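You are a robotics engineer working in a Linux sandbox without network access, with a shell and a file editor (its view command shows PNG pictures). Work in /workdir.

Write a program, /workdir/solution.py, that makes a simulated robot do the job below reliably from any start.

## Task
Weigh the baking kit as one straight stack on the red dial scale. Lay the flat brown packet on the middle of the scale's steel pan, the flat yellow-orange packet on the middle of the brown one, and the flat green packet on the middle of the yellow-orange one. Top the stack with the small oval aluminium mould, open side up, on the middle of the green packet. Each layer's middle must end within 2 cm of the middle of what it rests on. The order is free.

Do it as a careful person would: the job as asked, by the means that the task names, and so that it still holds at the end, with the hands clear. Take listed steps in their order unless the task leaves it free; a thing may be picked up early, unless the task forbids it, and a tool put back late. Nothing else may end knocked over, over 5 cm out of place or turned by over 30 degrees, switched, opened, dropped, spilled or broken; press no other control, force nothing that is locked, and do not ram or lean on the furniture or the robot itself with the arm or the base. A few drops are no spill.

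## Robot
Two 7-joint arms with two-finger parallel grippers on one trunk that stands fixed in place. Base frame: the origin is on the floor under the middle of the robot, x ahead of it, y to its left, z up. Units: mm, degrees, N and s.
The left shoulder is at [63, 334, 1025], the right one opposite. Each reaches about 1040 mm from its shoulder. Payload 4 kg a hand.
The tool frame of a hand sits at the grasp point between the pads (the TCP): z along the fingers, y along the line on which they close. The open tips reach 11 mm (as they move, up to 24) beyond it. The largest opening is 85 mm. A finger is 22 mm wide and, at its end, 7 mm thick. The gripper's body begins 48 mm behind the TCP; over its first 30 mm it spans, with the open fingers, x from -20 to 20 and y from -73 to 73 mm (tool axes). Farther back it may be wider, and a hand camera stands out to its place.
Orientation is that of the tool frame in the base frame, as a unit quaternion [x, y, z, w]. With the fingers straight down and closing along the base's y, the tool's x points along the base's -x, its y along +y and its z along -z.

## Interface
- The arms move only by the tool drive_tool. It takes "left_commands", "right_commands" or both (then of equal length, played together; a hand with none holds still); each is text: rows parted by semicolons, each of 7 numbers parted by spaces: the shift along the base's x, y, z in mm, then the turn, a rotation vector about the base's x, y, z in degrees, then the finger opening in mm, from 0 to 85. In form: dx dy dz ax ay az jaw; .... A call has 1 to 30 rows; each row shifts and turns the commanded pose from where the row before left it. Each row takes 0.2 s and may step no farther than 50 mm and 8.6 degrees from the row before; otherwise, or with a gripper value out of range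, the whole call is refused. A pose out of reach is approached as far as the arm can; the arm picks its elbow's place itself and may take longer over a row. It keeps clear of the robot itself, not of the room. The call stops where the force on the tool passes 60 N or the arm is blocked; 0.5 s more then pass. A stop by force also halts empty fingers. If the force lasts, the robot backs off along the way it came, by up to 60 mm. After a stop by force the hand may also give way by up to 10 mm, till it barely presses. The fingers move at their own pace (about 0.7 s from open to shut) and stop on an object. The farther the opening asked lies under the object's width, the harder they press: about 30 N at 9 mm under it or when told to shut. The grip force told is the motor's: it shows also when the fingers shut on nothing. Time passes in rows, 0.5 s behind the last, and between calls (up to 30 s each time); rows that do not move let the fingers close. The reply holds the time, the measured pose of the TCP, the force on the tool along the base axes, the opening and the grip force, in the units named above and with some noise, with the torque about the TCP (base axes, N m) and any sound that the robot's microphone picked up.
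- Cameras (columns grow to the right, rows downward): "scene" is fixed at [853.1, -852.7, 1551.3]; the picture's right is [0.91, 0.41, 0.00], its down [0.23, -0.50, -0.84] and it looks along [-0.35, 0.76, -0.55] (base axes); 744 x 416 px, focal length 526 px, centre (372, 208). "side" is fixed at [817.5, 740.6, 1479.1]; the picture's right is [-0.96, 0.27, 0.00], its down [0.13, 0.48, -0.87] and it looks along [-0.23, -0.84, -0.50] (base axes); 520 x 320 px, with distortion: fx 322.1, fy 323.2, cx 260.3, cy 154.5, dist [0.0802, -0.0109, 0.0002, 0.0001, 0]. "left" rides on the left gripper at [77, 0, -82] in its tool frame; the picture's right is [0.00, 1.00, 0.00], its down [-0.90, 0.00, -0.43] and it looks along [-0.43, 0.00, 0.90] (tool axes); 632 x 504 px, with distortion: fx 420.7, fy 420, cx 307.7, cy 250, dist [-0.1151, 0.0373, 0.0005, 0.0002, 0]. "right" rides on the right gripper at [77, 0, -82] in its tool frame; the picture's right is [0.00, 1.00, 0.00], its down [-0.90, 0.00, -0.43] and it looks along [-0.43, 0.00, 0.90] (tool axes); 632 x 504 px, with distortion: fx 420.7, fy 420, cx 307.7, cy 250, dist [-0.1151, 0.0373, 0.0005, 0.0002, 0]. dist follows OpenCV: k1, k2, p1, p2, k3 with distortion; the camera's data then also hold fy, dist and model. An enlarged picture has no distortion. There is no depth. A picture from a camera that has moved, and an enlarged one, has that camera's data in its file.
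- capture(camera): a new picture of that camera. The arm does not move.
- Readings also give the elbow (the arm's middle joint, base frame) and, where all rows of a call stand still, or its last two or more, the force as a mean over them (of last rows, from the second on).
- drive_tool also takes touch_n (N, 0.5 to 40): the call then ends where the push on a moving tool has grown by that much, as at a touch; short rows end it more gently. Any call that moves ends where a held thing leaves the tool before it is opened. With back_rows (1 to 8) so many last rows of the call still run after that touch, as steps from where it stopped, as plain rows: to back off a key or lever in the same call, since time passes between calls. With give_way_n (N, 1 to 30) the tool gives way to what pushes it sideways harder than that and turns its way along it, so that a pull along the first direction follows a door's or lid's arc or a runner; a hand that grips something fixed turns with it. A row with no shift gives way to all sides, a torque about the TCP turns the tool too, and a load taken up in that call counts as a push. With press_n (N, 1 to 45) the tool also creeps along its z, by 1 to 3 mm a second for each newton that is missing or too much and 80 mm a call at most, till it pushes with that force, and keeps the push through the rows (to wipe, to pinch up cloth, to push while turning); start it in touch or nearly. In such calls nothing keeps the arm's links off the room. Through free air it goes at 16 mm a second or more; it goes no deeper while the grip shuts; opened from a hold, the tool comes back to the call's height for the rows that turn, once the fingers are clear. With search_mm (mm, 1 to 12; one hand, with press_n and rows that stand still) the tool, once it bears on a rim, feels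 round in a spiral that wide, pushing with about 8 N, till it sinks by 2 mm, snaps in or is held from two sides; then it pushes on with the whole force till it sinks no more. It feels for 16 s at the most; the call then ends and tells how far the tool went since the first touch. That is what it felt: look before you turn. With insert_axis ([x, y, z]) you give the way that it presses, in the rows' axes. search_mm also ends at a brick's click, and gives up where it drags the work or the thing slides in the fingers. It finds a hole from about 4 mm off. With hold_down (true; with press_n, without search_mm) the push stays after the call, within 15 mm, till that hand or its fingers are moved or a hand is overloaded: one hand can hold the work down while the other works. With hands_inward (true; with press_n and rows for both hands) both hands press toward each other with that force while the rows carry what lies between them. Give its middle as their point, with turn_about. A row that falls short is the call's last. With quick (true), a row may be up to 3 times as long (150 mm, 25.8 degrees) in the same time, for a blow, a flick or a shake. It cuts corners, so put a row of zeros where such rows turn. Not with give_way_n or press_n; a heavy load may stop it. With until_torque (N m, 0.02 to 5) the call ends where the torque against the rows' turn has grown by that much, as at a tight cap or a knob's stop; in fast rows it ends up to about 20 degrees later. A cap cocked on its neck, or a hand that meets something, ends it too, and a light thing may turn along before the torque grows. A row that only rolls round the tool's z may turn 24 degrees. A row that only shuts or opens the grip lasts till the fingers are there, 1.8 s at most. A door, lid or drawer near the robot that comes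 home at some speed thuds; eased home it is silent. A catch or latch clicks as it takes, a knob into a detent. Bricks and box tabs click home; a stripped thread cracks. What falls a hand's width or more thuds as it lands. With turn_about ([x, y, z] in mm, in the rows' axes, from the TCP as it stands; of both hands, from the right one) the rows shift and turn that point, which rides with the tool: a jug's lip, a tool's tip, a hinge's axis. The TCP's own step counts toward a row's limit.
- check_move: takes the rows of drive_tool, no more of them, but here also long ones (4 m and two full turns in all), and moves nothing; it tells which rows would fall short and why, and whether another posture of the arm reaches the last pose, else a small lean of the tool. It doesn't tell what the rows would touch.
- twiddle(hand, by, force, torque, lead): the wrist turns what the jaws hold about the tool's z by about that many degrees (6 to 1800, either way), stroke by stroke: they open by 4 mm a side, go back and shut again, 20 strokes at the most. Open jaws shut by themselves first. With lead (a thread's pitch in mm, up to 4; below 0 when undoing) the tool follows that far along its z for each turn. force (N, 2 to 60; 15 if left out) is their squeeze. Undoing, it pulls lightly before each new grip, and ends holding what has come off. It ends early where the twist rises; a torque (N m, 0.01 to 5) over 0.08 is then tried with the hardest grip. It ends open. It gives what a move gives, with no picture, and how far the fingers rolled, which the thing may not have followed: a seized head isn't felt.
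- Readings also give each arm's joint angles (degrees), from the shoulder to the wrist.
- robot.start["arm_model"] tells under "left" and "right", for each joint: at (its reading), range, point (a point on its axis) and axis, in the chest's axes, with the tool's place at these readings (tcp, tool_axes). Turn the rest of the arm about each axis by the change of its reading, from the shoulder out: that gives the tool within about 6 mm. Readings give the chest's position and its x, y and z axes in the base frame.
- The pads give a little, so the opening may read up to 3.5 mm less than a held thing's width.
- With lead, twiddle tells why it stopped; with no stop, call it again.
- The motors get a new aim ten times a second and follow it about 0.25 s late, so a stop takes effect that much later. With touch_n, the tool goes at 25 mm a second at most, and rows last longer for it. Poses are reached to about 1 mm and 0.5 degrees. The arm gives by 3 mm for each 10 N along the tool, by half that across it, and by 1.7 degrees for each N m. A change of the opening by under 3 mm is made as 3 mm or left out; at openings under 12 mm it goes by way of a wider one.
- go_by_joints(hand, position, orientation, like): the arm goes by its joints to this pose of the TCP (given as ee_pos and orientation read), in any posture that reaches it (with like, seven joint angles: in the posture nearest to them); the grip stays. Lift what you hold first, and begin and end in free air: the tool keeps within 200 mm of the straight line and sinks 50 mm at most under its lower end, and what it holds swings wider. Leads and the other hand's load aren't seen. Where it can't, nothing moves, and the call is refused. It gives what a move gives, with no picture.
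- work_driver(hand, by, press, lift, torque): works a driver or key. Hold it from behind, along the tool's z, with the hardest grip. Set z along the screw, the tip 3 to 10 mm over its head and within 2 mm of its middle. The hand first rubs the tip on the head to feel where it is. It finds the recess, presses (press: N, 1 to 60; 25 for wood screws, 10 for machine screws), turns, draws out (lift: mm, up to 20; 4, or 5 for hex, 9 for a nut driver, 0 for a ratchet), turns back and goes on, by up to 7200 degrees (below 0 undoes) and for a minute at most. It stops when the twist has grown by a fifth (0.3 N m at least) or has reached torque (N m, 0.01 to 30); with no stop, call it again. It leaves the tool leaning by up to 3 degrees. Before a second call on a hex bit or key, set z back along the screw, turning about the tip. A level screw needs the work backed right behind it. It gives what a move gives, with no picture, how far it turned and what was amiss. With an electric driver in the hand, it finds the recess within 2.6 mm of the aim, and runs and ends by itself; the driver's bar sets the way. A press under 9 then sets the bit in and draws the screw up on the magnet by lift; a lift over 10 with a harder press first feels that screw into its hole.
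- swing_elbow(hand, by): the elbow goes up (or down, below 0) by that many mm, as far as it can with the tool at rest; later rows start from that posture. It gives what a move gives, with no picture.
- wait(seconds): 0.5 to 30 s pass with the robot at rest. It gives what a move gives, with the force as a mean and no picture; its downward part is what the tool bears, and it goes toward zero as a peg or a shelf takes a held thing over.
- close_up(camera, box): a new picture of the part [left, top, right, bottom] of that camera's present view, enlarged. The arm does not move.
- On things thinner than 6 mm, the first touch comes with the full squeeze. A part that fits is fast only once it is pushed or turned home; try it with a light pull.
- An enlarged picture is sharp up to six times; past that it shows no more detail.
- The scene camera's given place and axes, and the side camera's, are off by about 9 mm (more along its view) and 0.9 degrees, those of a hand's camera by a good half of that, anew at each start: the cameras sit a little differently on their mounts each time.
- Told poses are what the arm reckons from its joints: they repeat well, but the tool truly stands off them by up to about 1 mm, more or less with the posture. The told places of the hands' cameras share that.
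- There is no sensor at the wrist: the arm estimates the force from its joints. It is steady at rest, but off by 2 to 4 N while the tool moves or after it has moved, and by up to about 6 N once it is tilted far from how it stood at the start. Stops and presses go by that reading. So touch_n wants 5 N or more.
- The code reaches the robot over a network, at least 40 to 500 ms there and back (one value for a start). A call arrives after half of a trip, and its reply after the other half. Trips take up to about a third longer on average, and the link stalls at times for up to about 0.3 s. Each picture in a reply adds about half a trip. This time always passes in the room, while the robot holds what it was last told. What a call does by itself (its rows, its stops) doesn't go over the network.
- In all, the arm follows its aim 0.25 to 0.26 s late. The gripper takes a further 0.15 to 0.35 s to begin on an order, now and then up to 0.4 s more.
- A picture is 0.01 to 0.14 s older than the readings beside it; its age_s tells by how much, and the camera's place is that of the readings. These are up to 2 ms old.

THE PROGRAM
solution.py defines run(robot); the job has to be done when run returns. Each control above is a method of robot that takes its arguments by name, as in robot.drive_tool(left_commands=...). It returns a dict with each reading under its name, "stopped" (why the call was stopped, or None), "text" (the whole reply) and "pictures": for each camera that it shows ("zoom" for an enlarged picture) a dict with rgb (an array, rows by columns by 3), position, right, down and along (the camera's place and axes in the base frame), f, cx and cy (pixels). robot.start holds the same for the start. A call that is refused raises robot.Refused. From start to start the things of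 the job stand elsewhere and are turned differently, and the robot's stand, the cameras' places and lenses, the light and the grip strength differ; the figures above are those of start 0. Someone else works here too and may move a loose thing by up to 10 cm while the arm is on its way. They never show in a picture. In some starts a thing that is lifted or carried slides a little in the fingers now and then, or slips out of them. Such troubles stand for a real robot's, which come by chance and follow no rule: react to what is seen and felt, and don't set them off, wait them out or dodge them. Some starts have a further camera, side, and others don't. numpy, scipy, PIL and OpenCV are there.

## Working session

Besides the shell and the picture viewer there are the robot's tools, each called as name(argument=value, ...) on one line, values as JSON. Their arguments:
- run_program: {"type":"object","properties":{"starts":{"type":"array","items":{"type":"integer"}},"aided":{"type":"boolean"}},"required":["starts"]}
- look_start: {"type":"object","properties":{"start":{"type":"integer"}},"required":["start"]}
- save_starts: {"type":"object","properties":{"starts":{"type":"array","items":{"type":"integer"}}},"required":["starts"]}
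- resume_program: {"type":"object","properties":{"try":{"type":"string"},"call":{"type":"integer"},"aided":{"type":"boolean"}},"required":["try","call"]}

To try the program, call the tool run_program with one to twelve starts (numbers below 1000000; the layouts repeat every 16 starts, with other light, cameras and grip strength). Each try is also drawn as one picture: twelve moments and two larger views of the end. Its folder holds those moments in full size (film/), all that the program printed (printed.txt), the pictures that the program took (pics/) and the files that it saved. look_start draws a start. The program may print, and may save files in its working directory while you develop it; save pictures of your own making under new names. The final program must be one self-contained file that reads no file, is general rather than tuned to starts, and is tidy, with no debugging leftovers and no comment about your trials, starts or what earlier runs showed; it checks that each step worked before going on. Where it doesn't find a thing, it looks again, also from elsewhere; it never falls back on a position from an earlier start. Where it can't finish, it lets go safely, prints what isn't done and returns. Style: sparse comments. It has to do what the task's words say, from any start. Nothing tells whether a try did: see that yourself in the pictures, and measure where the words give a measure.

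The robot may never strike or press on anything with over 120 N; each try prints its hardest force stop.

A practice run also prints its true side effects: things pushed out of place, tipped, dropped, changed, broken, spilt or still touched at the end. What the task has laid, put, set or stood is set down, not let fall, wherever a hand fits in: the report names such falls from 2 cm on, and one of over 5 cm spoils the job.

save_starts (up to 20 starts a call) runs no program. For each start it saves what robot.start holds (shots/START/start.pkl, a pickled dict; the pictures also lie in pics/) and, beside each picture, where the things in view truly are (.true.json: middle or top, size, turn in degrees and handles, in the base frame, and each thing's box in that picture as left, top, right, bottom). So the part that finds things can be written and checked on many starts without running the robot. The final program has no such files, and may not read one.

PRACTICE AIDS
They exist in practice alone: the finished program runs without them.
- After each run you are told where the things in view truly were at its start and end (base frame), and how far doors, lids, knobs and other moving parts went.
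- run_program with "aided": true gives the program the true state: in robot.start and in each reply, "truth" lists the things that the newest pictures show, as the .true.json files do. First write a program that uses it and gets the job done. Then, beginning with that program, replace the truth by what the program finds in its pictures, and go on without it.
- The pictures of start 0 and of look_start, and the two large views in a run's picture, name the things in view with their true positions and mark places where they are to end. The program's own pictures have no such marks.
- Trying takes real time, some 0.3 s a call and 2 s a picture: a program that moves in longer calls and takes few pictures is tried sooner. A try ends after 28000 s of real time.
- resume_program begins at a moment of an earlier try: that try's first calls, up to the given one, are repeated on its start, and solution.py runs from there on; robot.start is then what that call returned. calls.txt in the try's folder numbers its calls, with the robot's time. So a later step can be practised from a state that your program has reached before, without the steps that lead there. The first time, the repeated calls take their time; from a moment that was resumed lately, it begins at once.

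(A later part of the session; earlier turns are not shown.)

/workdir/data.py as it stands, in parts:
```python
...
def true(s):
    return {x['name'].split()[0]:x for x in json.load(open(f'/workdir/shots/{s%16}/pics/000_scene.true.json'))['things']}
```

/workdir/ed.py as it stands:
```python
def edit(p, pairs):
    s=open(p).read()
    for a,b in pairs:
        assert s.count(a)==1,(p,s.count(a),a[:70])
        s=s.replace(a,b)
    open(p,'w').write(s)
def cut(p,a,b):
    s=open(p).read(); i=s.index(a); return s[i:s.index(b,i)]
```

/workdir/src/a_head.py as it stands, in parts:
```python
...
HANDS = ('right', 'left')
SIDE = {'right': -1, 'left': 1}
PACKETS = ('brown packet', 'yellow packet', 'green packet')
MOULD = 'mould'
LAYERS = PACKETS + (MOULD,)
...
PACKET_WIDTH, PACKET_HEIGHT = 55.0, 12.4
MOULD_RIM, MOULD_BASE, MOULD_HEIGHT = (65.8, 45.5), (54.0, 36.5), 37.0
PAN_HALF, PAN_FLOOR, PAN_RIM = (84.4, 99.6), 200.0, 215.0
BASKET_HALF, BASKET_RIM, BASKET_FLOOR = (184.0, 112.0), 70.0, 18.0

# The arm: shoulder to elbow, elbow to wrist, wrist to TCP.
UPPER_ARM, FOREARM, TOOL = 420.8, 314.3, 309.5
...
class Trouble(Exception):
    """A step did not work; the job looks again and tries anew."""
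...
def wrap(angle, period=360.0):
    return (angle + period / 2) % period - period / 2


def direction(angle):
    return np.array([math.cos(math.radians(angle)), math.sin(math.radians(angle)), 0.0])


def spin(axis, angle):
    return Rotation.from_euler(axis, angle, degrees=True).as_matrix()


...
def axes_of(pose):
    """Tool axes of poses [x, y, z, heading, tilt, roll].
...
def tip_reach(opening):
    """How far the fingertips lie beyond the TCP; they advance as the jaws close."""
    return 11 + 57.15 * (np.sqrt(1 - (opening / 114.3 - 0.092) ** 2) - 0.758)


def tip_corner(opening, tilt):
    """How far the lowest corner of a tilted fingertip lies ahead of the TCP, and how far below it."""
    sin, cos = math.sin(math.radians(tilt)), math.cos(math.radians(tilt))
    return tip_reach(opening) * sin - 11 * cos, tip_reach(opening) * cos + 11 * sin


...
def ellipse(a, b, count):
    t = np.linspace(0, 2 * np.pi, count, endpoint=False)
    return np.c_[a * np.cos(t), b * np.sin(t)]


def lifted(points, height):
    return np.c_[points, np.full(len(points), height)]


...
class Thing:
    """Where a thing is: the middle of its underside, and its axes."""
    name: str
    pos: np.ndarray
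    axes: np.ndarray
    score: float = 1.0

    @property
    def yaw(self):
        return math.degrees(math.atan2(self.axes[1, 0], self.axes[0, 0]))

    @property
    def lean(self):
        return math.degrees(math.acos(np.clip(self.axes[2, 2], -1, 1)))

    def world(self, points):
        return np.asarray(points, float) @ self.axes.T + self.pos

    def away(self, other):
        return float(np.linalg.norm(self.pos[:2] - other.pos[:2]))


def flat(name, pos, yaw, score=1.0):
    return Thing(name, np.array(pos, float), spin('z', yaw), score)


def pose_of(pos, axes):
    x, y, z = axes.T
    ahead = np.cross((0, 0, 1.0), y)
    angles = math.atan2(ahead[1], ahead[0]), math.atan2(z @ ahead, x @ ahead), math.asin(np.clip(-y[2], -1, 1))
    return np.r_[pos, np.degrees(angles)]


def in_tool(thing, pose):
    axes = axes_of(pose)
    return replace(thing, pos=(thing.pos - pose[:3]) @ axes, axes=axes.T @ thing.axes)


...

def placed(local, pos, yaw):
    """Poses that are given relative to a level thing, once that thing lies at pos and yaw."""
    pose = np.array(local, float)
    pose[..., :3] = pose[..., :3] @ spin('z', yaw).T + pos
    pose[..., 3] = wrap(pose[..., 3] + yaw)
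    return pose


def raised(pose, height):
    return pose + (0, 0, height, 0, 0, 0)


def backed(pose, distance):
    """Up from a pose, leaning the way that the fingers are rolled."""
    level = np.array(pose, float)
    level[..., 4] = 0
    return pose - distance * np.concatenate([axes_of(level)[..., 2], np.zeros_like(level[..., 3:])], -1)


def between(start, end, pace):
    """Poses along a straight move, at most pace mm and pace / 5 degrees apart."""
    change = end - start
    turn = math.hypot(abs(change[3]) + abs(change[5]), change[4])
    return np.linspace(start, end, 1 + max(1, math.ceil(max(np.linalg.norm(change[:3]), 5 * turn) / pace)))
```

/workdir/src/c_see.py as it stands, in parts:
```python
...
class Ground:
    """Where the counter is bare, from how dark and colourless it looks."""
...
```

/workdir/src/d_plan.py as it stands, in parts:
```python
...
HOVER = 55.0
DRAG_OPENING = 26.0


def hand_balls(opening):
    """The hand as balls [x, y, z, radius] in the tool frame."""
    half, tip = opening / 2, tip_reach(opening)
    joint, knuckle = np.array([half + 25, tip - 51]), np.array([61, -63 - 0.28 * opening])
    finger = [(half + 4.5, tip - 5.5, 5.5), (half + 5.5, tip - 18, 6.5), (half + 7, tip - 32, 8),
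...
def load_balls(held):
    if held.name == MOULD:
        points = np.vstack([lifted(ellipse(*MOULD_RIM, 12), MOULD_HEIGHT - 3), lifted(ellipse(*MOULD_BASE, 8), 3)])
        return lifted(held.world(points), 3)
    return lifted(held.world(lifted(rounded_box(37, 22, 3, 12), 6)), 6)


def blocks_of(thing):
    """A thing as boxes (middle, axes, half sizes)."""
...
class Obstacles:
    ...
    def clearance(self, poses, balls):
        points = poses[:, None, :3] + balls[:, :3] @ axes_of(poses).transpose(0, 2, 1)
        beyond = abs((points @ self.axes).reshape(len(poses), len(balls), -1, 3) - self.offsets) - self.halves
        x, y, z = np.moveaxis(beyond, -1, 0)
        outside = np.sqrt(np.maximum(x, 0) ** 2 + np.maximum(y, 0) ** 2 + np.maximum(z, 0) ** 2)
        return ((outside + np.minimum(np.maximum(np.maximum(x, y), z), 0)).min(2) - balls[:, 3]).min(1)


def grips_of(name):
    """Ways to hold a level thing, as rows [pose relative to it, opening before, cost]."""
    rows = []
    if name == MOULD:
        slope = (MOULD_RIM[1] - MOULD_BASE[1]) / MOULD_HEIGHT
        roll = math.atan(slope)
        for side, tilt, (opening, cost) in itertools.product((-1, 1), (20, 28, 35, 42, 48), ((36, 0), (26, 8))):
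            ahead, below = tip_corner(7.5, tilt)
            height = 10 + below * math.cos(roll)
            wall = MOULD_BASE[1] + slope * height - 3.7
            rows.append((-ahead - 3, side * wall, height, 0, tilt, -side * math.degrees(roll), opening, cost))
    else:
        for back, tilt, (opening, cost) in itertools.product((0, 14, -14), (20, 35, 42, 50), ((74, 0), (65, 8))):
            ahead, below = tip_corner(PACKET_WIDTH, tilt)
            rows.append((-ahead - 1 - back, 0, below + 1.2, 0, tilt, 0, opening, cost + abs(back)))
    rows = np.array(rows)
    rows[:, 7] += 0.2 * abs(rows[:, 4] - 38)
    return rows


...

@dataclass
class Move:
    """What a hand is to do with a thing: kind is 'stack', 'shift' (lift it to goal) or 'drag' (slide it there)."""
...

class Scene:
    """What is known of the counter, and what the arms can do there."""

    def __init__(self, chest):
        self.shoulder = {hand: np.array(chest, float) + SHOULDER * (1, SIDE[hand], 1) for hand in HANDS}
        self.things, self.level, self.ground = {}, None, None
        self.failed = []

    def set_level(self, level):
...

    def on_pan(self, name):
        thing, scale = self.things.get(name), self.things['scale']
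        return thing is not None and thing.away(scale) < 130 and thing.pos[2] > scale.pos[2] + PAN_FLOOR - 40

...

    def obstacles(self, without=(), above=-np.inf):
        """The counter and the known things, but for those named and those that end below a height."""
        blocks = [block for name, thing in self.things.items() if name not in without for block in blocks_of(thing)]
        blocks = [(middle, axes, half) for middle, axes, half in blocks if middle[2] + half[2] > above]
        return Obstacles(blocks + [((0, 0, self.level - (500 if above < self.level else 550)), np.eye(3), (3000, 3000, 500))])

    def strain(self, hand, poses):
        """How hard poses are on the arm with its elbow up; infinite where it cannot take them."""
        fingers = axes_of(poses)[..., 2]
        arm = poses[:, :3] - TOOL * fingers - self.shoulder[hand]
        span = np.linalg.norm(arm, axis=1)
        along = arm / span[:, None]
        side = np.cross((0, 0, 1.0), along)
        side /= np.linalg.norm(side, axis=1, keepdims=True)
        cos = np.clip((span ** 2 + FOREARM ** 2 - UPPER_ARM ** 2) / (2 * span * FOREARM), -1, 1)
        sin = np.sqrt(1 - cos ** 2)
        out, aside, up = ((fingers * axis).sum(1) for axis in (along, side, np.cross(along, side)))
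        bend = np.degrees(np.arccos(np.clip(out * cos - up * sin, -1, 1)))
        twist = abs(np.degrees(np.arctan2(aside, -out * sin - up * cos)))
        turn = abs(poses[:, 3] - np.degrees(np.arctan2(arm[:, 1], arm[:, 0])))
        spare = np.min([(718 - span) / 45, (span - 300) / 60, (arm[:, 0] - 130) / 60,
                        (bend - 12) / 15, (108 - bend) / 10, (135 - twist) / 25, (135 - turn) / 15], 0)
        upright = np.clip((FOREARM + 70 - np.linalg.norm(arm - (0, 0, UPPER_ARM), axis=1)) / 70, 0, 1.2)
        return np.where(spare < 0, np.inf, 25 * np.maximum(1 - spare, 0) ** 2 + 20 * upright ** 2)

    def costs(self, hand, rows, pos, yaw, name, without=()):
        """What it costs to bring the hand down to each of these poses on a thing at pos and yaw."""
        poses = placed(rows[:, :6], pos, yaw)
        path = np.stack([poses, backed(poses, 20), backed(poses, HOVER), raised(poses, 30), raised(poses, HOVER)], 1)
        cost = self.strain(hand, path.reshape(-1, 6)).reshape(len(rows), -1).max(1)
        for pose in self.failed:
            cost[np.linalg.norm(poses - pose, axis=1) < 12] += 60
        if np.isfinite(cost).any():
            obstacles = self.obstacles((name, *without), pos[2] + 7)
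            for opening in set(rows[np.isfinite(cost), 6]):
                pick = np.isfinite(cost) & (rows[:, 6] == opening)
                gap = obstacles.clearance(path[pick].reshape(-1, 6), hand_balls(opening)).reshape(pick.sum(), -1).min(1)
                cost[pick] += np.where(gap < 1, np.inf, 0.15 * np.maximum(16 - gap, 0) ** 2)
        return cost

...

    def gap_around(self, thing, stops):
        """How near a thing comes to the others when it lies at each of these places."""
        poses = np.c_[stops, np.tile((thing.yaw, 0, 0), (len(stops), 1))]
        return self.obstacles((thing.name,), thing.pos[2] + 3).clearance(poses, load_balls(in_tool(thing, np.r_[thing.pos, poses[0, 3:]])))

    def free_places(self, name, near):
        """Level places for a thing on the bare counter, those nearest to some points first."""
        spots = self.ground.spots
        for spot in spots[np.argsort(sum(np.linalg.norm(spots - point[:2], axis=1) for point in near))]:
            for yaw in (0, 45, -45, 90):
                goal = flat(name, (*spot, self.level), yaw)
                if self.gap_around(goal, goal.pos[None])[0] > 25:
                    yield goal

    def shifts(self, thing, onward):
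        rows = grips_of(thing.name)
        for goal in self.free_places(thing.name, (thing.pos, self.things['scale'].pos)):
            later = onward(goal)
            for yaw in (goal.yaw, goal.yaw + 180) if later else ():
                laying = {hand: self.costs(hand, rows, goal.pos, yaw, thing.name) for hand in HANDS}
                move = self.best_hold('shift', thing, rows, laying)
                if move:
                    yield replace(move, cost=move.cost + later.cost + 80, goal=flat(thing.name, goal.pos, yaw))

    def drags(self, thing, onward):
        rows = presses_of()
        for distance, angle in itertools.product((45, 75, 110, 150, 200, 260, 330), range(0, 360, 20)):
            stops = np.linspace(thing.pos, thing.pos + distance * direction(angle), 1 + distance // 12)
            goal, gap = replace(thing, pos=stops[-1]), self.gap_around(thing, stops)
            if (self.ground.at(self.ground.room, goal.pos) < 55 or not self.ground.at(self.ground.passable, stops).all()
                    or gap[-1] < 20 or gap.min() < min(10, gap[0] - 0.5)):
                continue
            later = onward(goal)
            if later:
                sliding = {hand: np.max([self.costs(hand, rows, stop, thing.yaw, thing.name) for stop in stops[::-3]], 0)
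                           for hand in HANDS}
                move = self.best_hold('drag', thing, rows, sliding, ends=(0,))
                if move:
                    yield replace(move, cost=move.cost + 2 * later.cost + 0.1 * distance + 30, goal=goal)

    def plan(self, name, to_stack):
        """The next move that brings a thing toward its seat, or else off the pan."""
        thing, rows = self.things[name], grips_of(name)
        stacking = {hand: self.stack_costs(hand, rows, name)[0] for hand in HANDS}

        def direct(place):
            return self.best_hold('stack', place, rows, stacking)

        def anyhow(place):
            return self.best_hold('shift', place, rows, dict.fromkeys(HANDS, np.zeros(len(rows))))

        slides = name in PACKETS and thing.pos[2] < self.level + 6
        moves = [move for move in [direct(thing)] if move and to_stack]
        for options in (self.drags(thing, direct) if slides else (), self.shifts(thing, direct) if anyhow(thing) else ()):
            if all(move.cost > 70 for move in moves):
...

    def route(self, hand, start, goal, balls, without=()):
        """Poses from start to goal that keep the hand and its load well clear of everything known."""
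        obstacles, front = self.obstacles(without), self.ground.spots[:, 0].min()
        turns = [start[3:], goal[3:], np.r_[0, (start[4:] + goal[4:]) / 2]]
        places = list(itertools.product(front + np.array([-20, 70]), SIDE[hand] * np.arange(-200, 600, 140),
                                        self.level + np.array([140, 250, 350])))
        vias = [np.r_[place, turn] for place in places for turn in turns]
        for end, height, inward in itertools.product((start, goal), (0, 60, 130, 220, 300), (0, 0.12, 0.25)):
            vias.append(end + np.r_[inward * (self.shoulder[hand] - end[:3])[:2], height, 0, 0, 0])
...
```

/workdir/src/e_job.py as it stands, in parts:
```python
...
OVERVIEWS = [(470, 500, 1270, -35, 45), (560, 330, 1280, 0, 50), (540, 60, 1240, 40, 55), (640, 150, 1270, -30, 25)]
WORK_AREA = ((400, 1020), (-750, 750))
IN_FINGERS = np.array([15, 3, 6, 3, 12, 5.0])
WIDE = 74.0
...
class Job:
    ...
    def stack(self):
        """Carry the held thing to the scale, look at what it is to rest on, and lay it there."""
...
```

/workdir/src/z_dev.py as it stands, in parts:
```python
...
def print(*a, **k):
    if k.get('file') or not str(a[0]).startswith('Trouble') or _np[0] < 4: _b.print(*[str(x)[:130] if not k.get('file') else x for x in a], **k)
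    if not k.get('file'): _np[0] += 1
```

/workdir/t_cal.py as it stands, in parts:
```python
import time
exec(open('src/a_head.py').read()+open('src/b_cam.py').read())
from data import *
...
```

```bash
cd /workdir && rm -rf src_v2 && cp -r src src_v2 && python3 - <<'E'
from ed import *
p='src/a_head.py'
edit(p,[
("""    sin, cos = math.sin(math.radians(tilt)), math.cos(math.radians(tilt))
    return tip_reach(opening) * sin - 11 * cos, tip_reach(opening) * cos + 11 * sin
""","""    sin, cos, edge = math.sin(math.radians(tilt)), math.cos(math.radians(tilt)), 11 * np.sign(tilt)
    return tip_reach(opening) * sin - edge * cos, tip_reach(opening) * cos + edge * sin
"""),
("""    def world(self, points):""","""    @property
    def middle(self):
        return self.world((0, 0, hull_of(self.name)[:, 2].mean()))

    @property
    def lowest(self):
        return self.world(hull_of(self.name))[:, 2].min()

    def world(self, points):"""),
("""        return float(np.linalg.norm(self.pos[:2] - other.pos[:2]))
""","""        return float(np.linalg.norm(self.pos[:2] - other.pos[:2]))

    def spun(self, angle):
        return replace(self, axes=self.axes @ spin('z', angle))

    def ends_like(self, other):
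        return self if self.axes[:, 0] @ other.axes[:, 0] > 0 else self.spun(180)
"""),
("""@dataclass
class Thing:""","""def hull_of(name):
    if name == MOULD:
        return np.vstack([lifted(ellipse(*MOULD_BASE, 24), 0), lifted(ellipse(*MOULD_RIM, 24), MOULD_HEIGHT)])
    return np.array(list(itertools.product((-41.5, 41.5), (-27.5, 27.5), (0, PACKET_HEIGHT))))


@dataclass
class Thing:"""),
(cut(p,"def pose_of(","def in_tool("),'''def pose_of(pos, axes):
    x, y, z = np.moveaxis(axes, -1, 0)
    ahead = np.cross((0, 0, 1.0), y)
    heading = np.arctan2(ahead[..., 1], ahead[..., 0])
    tilt = np.arctan2((z * ahead).sum(-1), (x * ahead).sum(-1))
    roll = np.arcsin(np.clip(-y[..., 2], -1, 1))
    return np.concatenate([pos, np.degrees(np.stack([heading, tilt, roll], -1))], -1)


'''),
(cut(p,"def placed(","def raised("),'''def placed(grips, thing):
    """The hand's poses for grips on a thing."""
    return pose_of(thing.world(grips['pos']), thing.axes @ grips['axes'])


'''),
(cut(p,"def backed(","def between("),'''def backed(pose, distance, lengthwise=False):
    """Away from a pose: along the fingers, or else upward, leaning the way that they are rolled."""
    way = axes_of(pose * (1, 1, 1, 1, lengthwise, 1))[..., 2]
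    return pose - distance * np.concatenate([way, 0 * way], -1)


'''),
])

p='src/d_plan.py'
edit(p,[
("""DRAG_OPENING = 26.0
""","""DRAG_OPENING = 26.0
WALL = 7.5
LEVEL_ENOUGH = 10.0

# A grip: the tool's place and axes in those of the thing, the opening before it, and the width that it takes.
GRIP = np.dtype([('pos', float, 3), ('axes', float, (3, 3)), ('opening', float), ('width', float), ('cost', float)])
"""),
(cut(p,"def grips_of(","class Scene:"),'''def pinches(spot, inward, ahead, width, tilts, openings, cost=0.0):
    """Grips that bring the fingertips' leading corners inward to a spot, the fingers tilted toward ahead."""
    frame = np.column_stack([ahead, np.cross(inward, ahead), inward])
    grips = []
    for tilt, (narrow, opening) in itertools.product(tilts, enumerate(openings)):
        before, below = tip_corner(width, tilt)
        grips.append((spot - frame @ (before, 0, below), frame @ spin('y', tilt), opening, width,
                      cost + 8 * narrow + 0.2 * abs(tilt - 38)))
    return grips


def wall_pinches(outward, tilts, height):
    """Grips on the mould's wall where it faces outward, along x or y."""
    base, rim = abs(outward[:2]) @ MOULD_BASE, abs(outward[:2]) @ MOULD_RIM
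    up = outward * (rim - base) / MOULD_HEIGHT + (0, 0, 1)
    ahead = abs(np.cross(outward, (0, 0, 1)))
    spot = outward * (base - WALL / 2) + up * height - 3 * ahead
    return pinches(spot, -up / np.linalg.norm(up), ahead, WALL, tilts, (36, 26))


def grips_of(name):
    """Ways to hold a thing so that it can be seen in the fingers and laid on the stack."""
    x, y, z = np.eye(3)
    if name == MOULD:
        grips = [wall_pinches(side * y, (20, 28, 35, 42, 48), 10) for side in (-1, 1)]
    else:
        grips = [pinches((-1 - back, 0, 1.2), -z, x, PACKET_WIDTH, (20, 35, 42, 50), (74, 65), abs(back))
                 for back in (0, 14, -14)]
    return np.array(sum(grips, []), GRIP)


def rescues_of(name):
    """Further ways to hold a thing that has fallen badly, only to set it down again."""
    (x, y, z), tilts = np.eye(3), range(-36, 80, 12)
    if name == MOULD:
        grips = [wall_pinches(outward, range(-36, 50, 12), 16) for outward in (x, -x, y, -y)]
        grips += [pinches((MOULD_BASE * outward[:2] * 0.45).tolist() + [MOULD_HEIGHT / 2], -outward, side * np.cross(outward, z),
                          MOULD_HEIGHT, tilts, (62, 50), 15) for outward in (x, y) for side in (-1, 1)]
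        grips += [pinches((10, 0, 10), z, x, 2 * MOULD_BASE[1] + 4, (62, 68, 74), (85,))]
    else:
        grips = [pinches((along, 0, height), -z, x, PACKET_WIDTH, tilts, (74, 65), 0.5 * abs(along) + 2 * height)
                 for along in (0, -20, 20) for height in (0, 4)]
        grips += [pinches((0, 6, PACKET_HEIGHT / 2), -y, side * x, PACKET_HEIGHT, tilts, (36, 26), 20) for side in (-1, 1)]
    return np.array(sum(grips, []), GRIP)


def presses_of():
    """Ways to set two fingertips on the middle of a packet."""
    return np.array([grip for heading in range(-180, 180, 15) for tilt in (15, 30, 42, 54) for grip in pinches(
        (0, 0, PACKET_HEIGHT), (0, 0, -1), direction(heading), DRAG_OPENING, [tilt], [DRAG_OPENING], 0.3 * tilt)], GRIP)


def layings(held, grip):
    """Ways to set a held thing on a level place, as grips on that place; the more upright, the cheaper."""
    *_, level_tilt, level_roll = pose_of(np.zeros(3), held.axes.T)
    hull, ways = hull_of(held.name), []
    for tilt, roll in itertools.product(wrap(level_tilt + np.arange(0, 360, 6)), (level_roll, *range(-60, 61, 12))):
        tool = axes_of((0, 0, 0, 0, tilt, roll))
        axes = tool @ held.axes
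        lean = replace(held, axes=axes).lean
        if abs(tilt) < 80 and lean < 64:
            straighten = spin('z', -math.degrees(math.atan2(axes[1, 0] - axes[0, 1], axes[0, 0] + axes[1, 1])))
            tool, axes = straighten @ tool, straighten @ axes
            pos = -np.r_[axes[:2] @ hull.mean(0), (hull @ axes[2]).min()]
            ways.append((pos - tool @ held.pos, tool, grip['opening'], grip['width'], 4 * lean))
    return np.array(ways, GRIP)


@dataclass
class Move:
    """What a hand is to do with a thing: 'stack' it, 'shift' it through the air or 'drag' it to goal, or 'right' it."""
    cost: float
    kind: str
    hand: str
    grip: np.void
    thing: Thing
    goal: Thing = None


'''),
(cut(p,"    def obstacles(","    def strain("),'''    def obstacles(self, without=(), above=-np.inf):
        """The counter, the known things and the space kept free of hands; less what is named or ends below a height."""
        blocks = [block for name, thing in self.things.items() if name not in without for block in blocks_of(thing)]
        (_, back), (_, side) = self.area()
        for middle in ((0, 0, -2000), (back + 2010, 0, -1600), (2690, side + 2040, -1600)):
            blocks.append((np.add(middle, (0, 0, self.level)), np.eye(3), (2000, 2000, 2000)))
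        return Obstacles([(middle, axes, half) for middle, axes, half in blocks if middle[2] + abs(axes[2]) @ half > above])

'''),
("""    def on_pan(self, name):""","""    def area(self):
        \"\"\"The ranges of x and y in which the job goes on; behind the scale and past the basket stand other things.\"\"\"
        scale, basket = self.things['scale'], self.things.get('basket')
        return (WORK_AREA[0][0], scale.pos[0] + 140), (WORK_AREA[1][0], basket.pos[1] + 200 if basket else WORK_AREA[1][1])

    def on_pan(self, name):"""),
("""(135 - twist) / 25, (135 - turn) / 15], 0)""","""(135 - twist) / 25, (135 - turn) / 15,
                        (72 - abs(poses[:, 5])) / 25], 0)"""),
(cut(p,"    def costs(","    def gap_around("),'''    def costs(self, hand, grips, thing, without=(), lengthwise=False):
        """What it costs to bring the hand to each of these grips on a thing, and to lift it from there."""
        poses = placed(grips, thing)
        path = np.stack([poses, backed(poses, 20, lengthwise), backed(poses, HOVER, lengthwise),
                         raised(poses, 30), raised(poses, HOVER)], 1)
        cost = self.strain(hand, path.reshape(-1, 6)).reshape(len(grips), -1).max(1)
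        for pose in self.failed:
            cost[np.linalg.norm(poses - pose, axis=1) < 12] += 60
        if np.isfinite(cost).any():
            near, all_of_it = (self.obstacles((thing.name, *without), above) for above in (thing.lowest + 7, -np.inf))
            for opening in set(grips['opening'][np.isfinite(cost)]):
                pick, balls = np.isfinite(cost) & (grips['opening'] == opening), hand_balls(opening)
                gap = near.clearance(path[pick].reshape(-1, 6), balls).reshape(pick.sum(), -1).min(1)
                free = (gap > 1) & (all_of_it.clearance(poses[pick], balls) > 0)
                cost[pick] += np.where(free, 0.15 * np.maximum(16 - gap, 0) ** 2, np.inf)
        return cost

    def stack_costs(self, hand, grips, name):
        """For each grip, the cost of laying the thing on its seat, and by how much it is then turned on it."""
        seat, turns = self.seat(name), np.array([0, -15, 15, -30, 30, -50, 50, -70, 70, 90, 180])
        costs = [self.costs(hand, grips, seat.spun(turn), LAYERS) + 1.5 * abs(wrap(turn, 180)) for turn in turns]
        return np.min(costs, 0), turns[np.argmin(costs, 0)]

    def best_hold(self, kind, thing, grips, later=None, ends=(0, 180)):
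        """The cheapest of the grips on this thing, from either end; later holds each hand's further costs."""
        moves = []
        for hand, end in itertools.product(HANDS, ends):
            further = grips['cost'] + (later[hand] if later else 0)
            usable = np.isfinite(further)
            if usable.any():
                cost = self.costs(hand, grips[usable], thing.spun(end), (), thing.lean > LEVEL_ENOUGH) + further[usable]
                moves.append(Move(cost.min(), kind, hand, grips[usable][cost.argmin()], thing.spun(end)))
        return min((move for move in moves if np.isfinite(move.cost)), key=lambda move: move.cost, default=None)

'''),
(cut(p,"    def gap_around(","    def free_places("),'''    def gap_around(self, thing, stops):
        """How near a level thing comes to the others when it lies at each of these places."""
        poses = np.c_[stops, np.tile((thing.yaw, 0, 0), (len(stops), 1))]
        balls = load_balls(in_tool(thing, np.r_[thing.pos, poses[0, 3:]]))
        return self.obstacles((thing.name,), thing.pos[2] + 3).clearance(poses, balls)

'''),
(cut(p,"    def shifts(","    def route("),'''    def shifts(self, thing, onward):
        grips = grips_of(thing.name)
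        for place in self.free_places(thing.name, (thing.pos, self.things['scale'].pos)):
            later = onward(place)
            for goal in (place, place.spun(180)) if later else ():
                move = self.best_hold('shift', thing, grips, {hand: self.costs(hand, grips, goal) for hand in HANDS})
                if move:
                    yield replace(move, cost=move.cost + later.cost + 80, goal=goal)

    def drags(self, thing, onward):
        grips = presses_of()
        for distance, angle in itertools.product((45, 75, 110, 150, 200, 260, 330), range(0, 360, 20)):
            stops = np.linspace(thing.pos, thing.pos + distance * direction(angle), 1 + distance // 12)
            goal, gap = replace(thing, pos=stops[-1]), self.gap_around(thing, stops)
            if (self.ground.at(self.ground.room, goal.pos) < 55 or not self.ground.at(self.ground.passable, stops).all()
                    or gap[-1] < 20 or gap.min() < min(10, gap[0] - 0.5)):
                continue
            later = onward(goal)
            if later:
                sliding = {hand: np.max([self.costs(hand, grips, replace(thing, pos=stop)) for stop in stops[::-3]], 0)
                           for hand in HANDS}
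                move = self.best_hold('drag', thing, grips, sliding, ends=(0,))
                if move:
                    yield replace(move, cost=move.cost + 2 * later.cost + 0.1 * distance + 30, goal=goal)

    def plan(self, name, to_stack):
        """The next move that brings a thing toward its seat, or else off the pan."""
        thing, grips = self.things[name], grips_of(name)
        stacking = {hand: self.stack_costs(hand, grips, name)[0] for hand in HANDS}

        def direct(place):
            return self.best_hold('stack', place, grips, stacking)

        def anyhow(place):
            return self.best_hold('shift', place, grips)

        slides = name in PACKETS and thing.lean < 5 and thing.pos[2] < self.level + 6
        moves = [move for move in [direct(thing)] if move and to_stack]
        for options in (self.drags(thing, direct) if slides else (), self.shifts(thing, direct) if anyhow(thing) else ()):
            if all(move.cost > 70 for move in moves):
                moves += itertools.islice(options, 25)
        if slides and not moves:
            moves += itertools.islice(self.drags(thing, anyhow), 25)
        if not moves or thing.lean > LEVEL_ENOUGH:
            rescue = self.best_hold('right', thing, np.concatenate([grips, rescues_of(name)]))
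            moves += [replace(rescue, cost=rescue.cost + 100)] if rescue else []
        if not moves:
            raise Trouble(f'no hand can get at the {name}')
        return min(moves, key=lambda move: move.cost)

'''),
])
edit('src/e_job.py',[("WORK_AREA = ((400, 1020), (-750, 750))\n","")])
edit('src/a_head.py',[("BASKET_HALF, BASKET_RIM, BASKET_FLOOR = (184.0, 112.0), 70.0, 18.0\n","BASKET_HALF, BASKET_RIM, BASKET_FLOOR = (184.0, 112.0), 70.0, 18.0\nWORK_AREA = ((400, 1020), (-750, 750))\n")])
E
cat > t_plan.py <<'E'
import time,pickle,sys
exec(''.join(open(f'/workdir/src/{n}.py').read() for n in ('a_head','b_cam','c_see','d_plan')))
from data import true
np.set_printoptions(precision=0,suppress=True,linewidth=200)
N={'brown packet':'cornstarch','yellow packet':'muscovado','green packet':'pandan','mould':'llanera','scale':'dial','basket':'llanera'}
def tthing(n,T):
    t=T[N[n]]; c=t.get('centre',t.get('top'))
    return flat(n,(c[0],c[1],{'mould':898}.get(n,880)),{'mould':0,'scale':0,'basket':-6}.get(n,90))
def scene(s):
    T=true(s); sc=Scene((0,0,1025)); sc.level=880; sc.things={n:tthing(n,T) for n in N}
    g=Ground.__new__(Ground); cells=np.stack(np.indices(g.SIZE),-1)*g.STEP+g.ORIGIN
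    S,B=sc.things['scale'].pos,sc.things['basket'].pos
    pas=(cells[...,0]>470)&(cells[...,1]<B[1]-165)&(cells[...,1]>-700)
    pas|=(cells[...,0]>470)&(cells[...,0]<B[0]-260)
    bare=pas&~((abs(cells[...,0]-S[0]-20)<110)&(abs(cells[...,1]-S[1])<125))
    g.room=cv2.distanceTransform(np.pad(np.uint8(bare),1),cv2.DIST_L2,5)[1:-1,1:-1]*8; g.passable=pas; g.spots=cells[::4,::4][g.room[::4,::4]>70]
    sc.ground=g; return sc
def play(sc,verbose=True):
    o=[];tot=0
    at={h:np.array([600,SIDE[h]*470,1240,0,22,0.]) for h in HANDS}
    for n in LAYERS:
        for k in range(4):
            t0=time.time(); m=sc.plan(n,True); t=sc.things[n]
            p=placed(m.grip,m.thing); r1=sc.route(m.hand,at[m.hand],backed(p,HOVER),hand_balls(m.grip['opening']))
            held=in_tool(m.thing,p)
            if m.kind=='stack':
                L=layings(held,m.grip); L=L[L['cost']<100]; c,y=sc.stack_costs(m.hand,L,n); k=np.argmin(c+L['cost']); g=sc.seat(n).spun(y[k]); q=placed(L[k],g)
            else: g=m.goal; q=placed(m.grip,g)
            r2=[]
            if m.kind!='drag':
                r2=sc.route(m.hand,raised(p,HOVER),raised(q,HOVER),np.vstack([hand_balls(55 if n in PACKETS else 8),load_balls(held)]),(n,))
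            at[m.hand]=backed(q,HOVER); sc.things[n]=g
            o.append('%s %s %s c%.0f h%.0f t%.0f w%.0f%s r%d,%d %.1fs'%(n[:3],m.kind,m.hand[0],m.cost,p[3],p[4],m.grip['opening'],'' if m.kind=='stack' and abs(g.yaw)<1 else ' ->%s y%.0f'%(g.pos[:2],g.yaw),len(r1),len(r2),time.time()-t0))
            if m.kind=='stack': break
    return o
if __name__=='__main__':
  for s in map(int,sys.argv[1:]):
    try: print(s,' | '.join(play(scene(s))))
    except Trouble as e: print(s,'TROUBLE',e)
E
python3 t_plan.py 0 1 2 3 4 5 6 7 8 9 10 11 12 13 14 15
```

```text
0 bro stack r c1 h-90 t42 w74 r1,2 0.1s | yel stack r c4 h90 t42 w74 r3,2 0.2s | gre stack r c1 h90 t42 w74 r2,2 0.1s | mou shift l c92 h0 t20 w36 ->[730. -36.] y0 r2,2 0.5s | mou stack r c2 h0 t48 w36 r2,2 0.1s
1 bro stack r c3 h90 t42 w74 r1,2 0.1s | yel stack r c1 h90 t42 w74 r2,2 0.1s | gre drag r c53 h30 t30 w26 ->[656. 141.] y90 r2,0 2.0s | gre stack r c1 h90 t42 w74 r1,2 0.1s | mou shift l c92 h0 t20 w36 ->[762.  28.] y0 r1,2 0.5s | mou stack r c2 h0 t48 w36 r2,2 0.1s
2 bro stack r c32 h90 t42 w74 r2,3 0.2s | yel stack r c1 h90 t42 w74 r2,2 0.1s | gre stack r c1 h90 t42 w74 r2,2 0.1s | mou shift l c91 h0 t20 w36 ->[762. 124.] y45 r1,3 0.4s | mou stack r c2 h45 t42 w36 r2,3 0.1s
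3 bro drag r c62 h15 t30 w26 ->[ 648. -442.] y90 r1,0 0.9s | bro stack r c1 h-90 t42 w74 r1,2 0.1s | yel stack r c1 h90 t42 w74 r2,2 0.1s | gre stack r c1 h90 t42 w74 r2,2 0.1s | mou shift l c92 h0 t20 w36 ->[762.  28.] y0 r1,3 0.5s | mou stack r c2 h0 t48 w36 r2,2 0.1s
4 bro stack r c1 h90 t42 w74 r1,2 0.1s | yel stack r c1 h90 t42 w74 r2,2 0.1s | gre drag l c65 h15 t42 w26 ->[639.  79.] y90 r1,0 0.9s | gre stack r c1 h90 t42 w74 r2,2 0.1s | mou shift l c92 h0 t20 w36 ->[762.  28.] y0 r2,2 0.5s | mou stack r c2 h0 t48 w36 r2,2 0.1s
5 bro stack r c1 h90 t42 w74 r1,2 0.1s | yel stack r c1 h90 t42 w74 r2,2 0.1s | gre drag r c45 h-30 t15 w26 ->[652. -67.] y90 r2,0 1.5s | gre stack r c1 h90 t42 w74 r1,2 0.1s | mou stack r c39 h0 t42 w26 r2,2 0.1s
6 bro drag r c50 h-60 t42 w26 ->[ 646. -136.] y90 r1,0 1.6s | bro stack r c1 h90 t42 w74 r3,2 0.1s | yel stack r c1 h90 t42 w74 r2,2 0.1s | gre drag r c53 h-0 t30 w26 ->[630.  15.] y90 r2,0 1.4s | gre stack r c1 h90 t42 w74 r1,2 0.1s | mou stack r c39 h0 t42 w26 r2,2 0.1s
7 bro stack r c1 h90 t42 w74 r1,2 0.1s | yel stack r c1 h90 t42 w74 r2,2 0.2s | gre drag r c53 h-0 t30 w26 ->[654.  13.] y90 r2,0 1.3s | gre stack r c1 h90 t42 w74 r1,2 0.1s | mou shift l c92 h0 t20 w36 ->[762.  28.] y0 r1,2 0.4s | mou stack r c2 h0 t48 w36 r2,2 0.1s
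8 bro stack r c1 h-90 t42 w74 r1,2 0.1s | yel drag r c47 h45 t30 w26 ->[ 646. -111.] y90 r2,0 1.3s | yel stack r c1 h90 t42 w74 r1,2 0.1s | gre drag r c60 h-30 t42 w26 ->[651. -56.] y90 r2,0 0.8s | gre stack r c1 h90 t42 w74 r2,2 0.1s | mou stack r c57 h0 t42 w26 r1,1 0.1s
9 bro stack r c1 h90 t42 w74 r1,2 0.1s | yel stack r c1 h90 t42 w74 r2,2 0.1s | gre stack r c20 h90 t42 w74 r3,3 0.2s | mou shift l c91 h0 t20 w36 ->[762. 124.] y0 r1,3 0.4s | mou stack r c1 h0 t42 w36 r2,2 0.1s
10 bro drag r c53 h30 t30 w26 ->[ 702. -232.] y90 r1,0 1.9s | bro stack r c2 h90 t50 w74 r1,2 0.2s | yel stack r c2 h90 t50 w74 r2,2 0.1s | gre drag l c52 h-75 t15 w26 ->[623. 215.] y90 r1,0 1.4s | gre stack r c3 h90 t50 w74 r2,2 0.1s | mou shift l c97 h0 t20 w36 ->[730. 156.] y0 r2,2 0.4s | mou stack r c7 h0 t48 w36 r2,2 0.2s
11 bro drag r c52 h-15 t15 w26 ->[ 644. -376.] y90 r2,0 1.4s | bro stack r c1 h90 t42 w74 r1,2 0.1s | yel stack r c1 h90 t42 w74 r2,2 0.1s | gre stack r c1 h90 t42 w74 r2,2 0.1s | mou shift l c92 h0 t20 w36 ->[730.  28.] y0 r1,3 0.4s | mou stack r c2 h0 t48 w36 r2,2 0.1s
12 bro stack r c24 h90 t35 w74 r1,3 0.2s | yel stack r c1 h90 t42 w74 r2,2 0.1s | gre drag r c50 h-60 t42 w26 ->[ 645. -142.] y90 r2,0 1.4s | gre stack r c1 h90 t42 w74 r3,2 0.1s | mou shift l c92 h0 t20 w36 ->[730.  28.] y0 r1,3 0.5s | mou stack r c2 h0 t48 w36 r2,2 0.1s
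13 bro stack r c1 h-90 t42 w74 r1,2 0.1s | yel stack r c1 h90 t42 w74 r2,2 0.2s | gre drag r c57 h-0 t30 w26 ->[627. -28.] y90 r2,0 1.2s | gre stack r c1 h90 t42 w74 r1,2 0.1s | mou stack r c39 h0 t42 w26 r2,2 0.1s
14 bro stack r c1 h-90 t42 w74 r1,2 0.1s | yel stack r c1 h90 t42 w74 r2,2 0.1s | gre stack r c1 h90 t42 w74 r2,2 0.1s | mou shift l c92 h0 t20 w36 ->[730. -36.] y0 r2,2 0.5s | mou stack r c2 h0 t48 w36 r2,2 0.1s
15 bro stack r c20 h90 t42 w65 r1,2 0.1s | yel stack r c1 h90 t42 w74 r2,2 0.2s | gre stack r c3 h90 t42 w74 r2,2 0.1s | mou shift l c91 h0 t20 w36 ->[762.  60.] y45 r1,3 0.5s | mou stack r c1 h45 t42 w36 r2,3 0.1s
```

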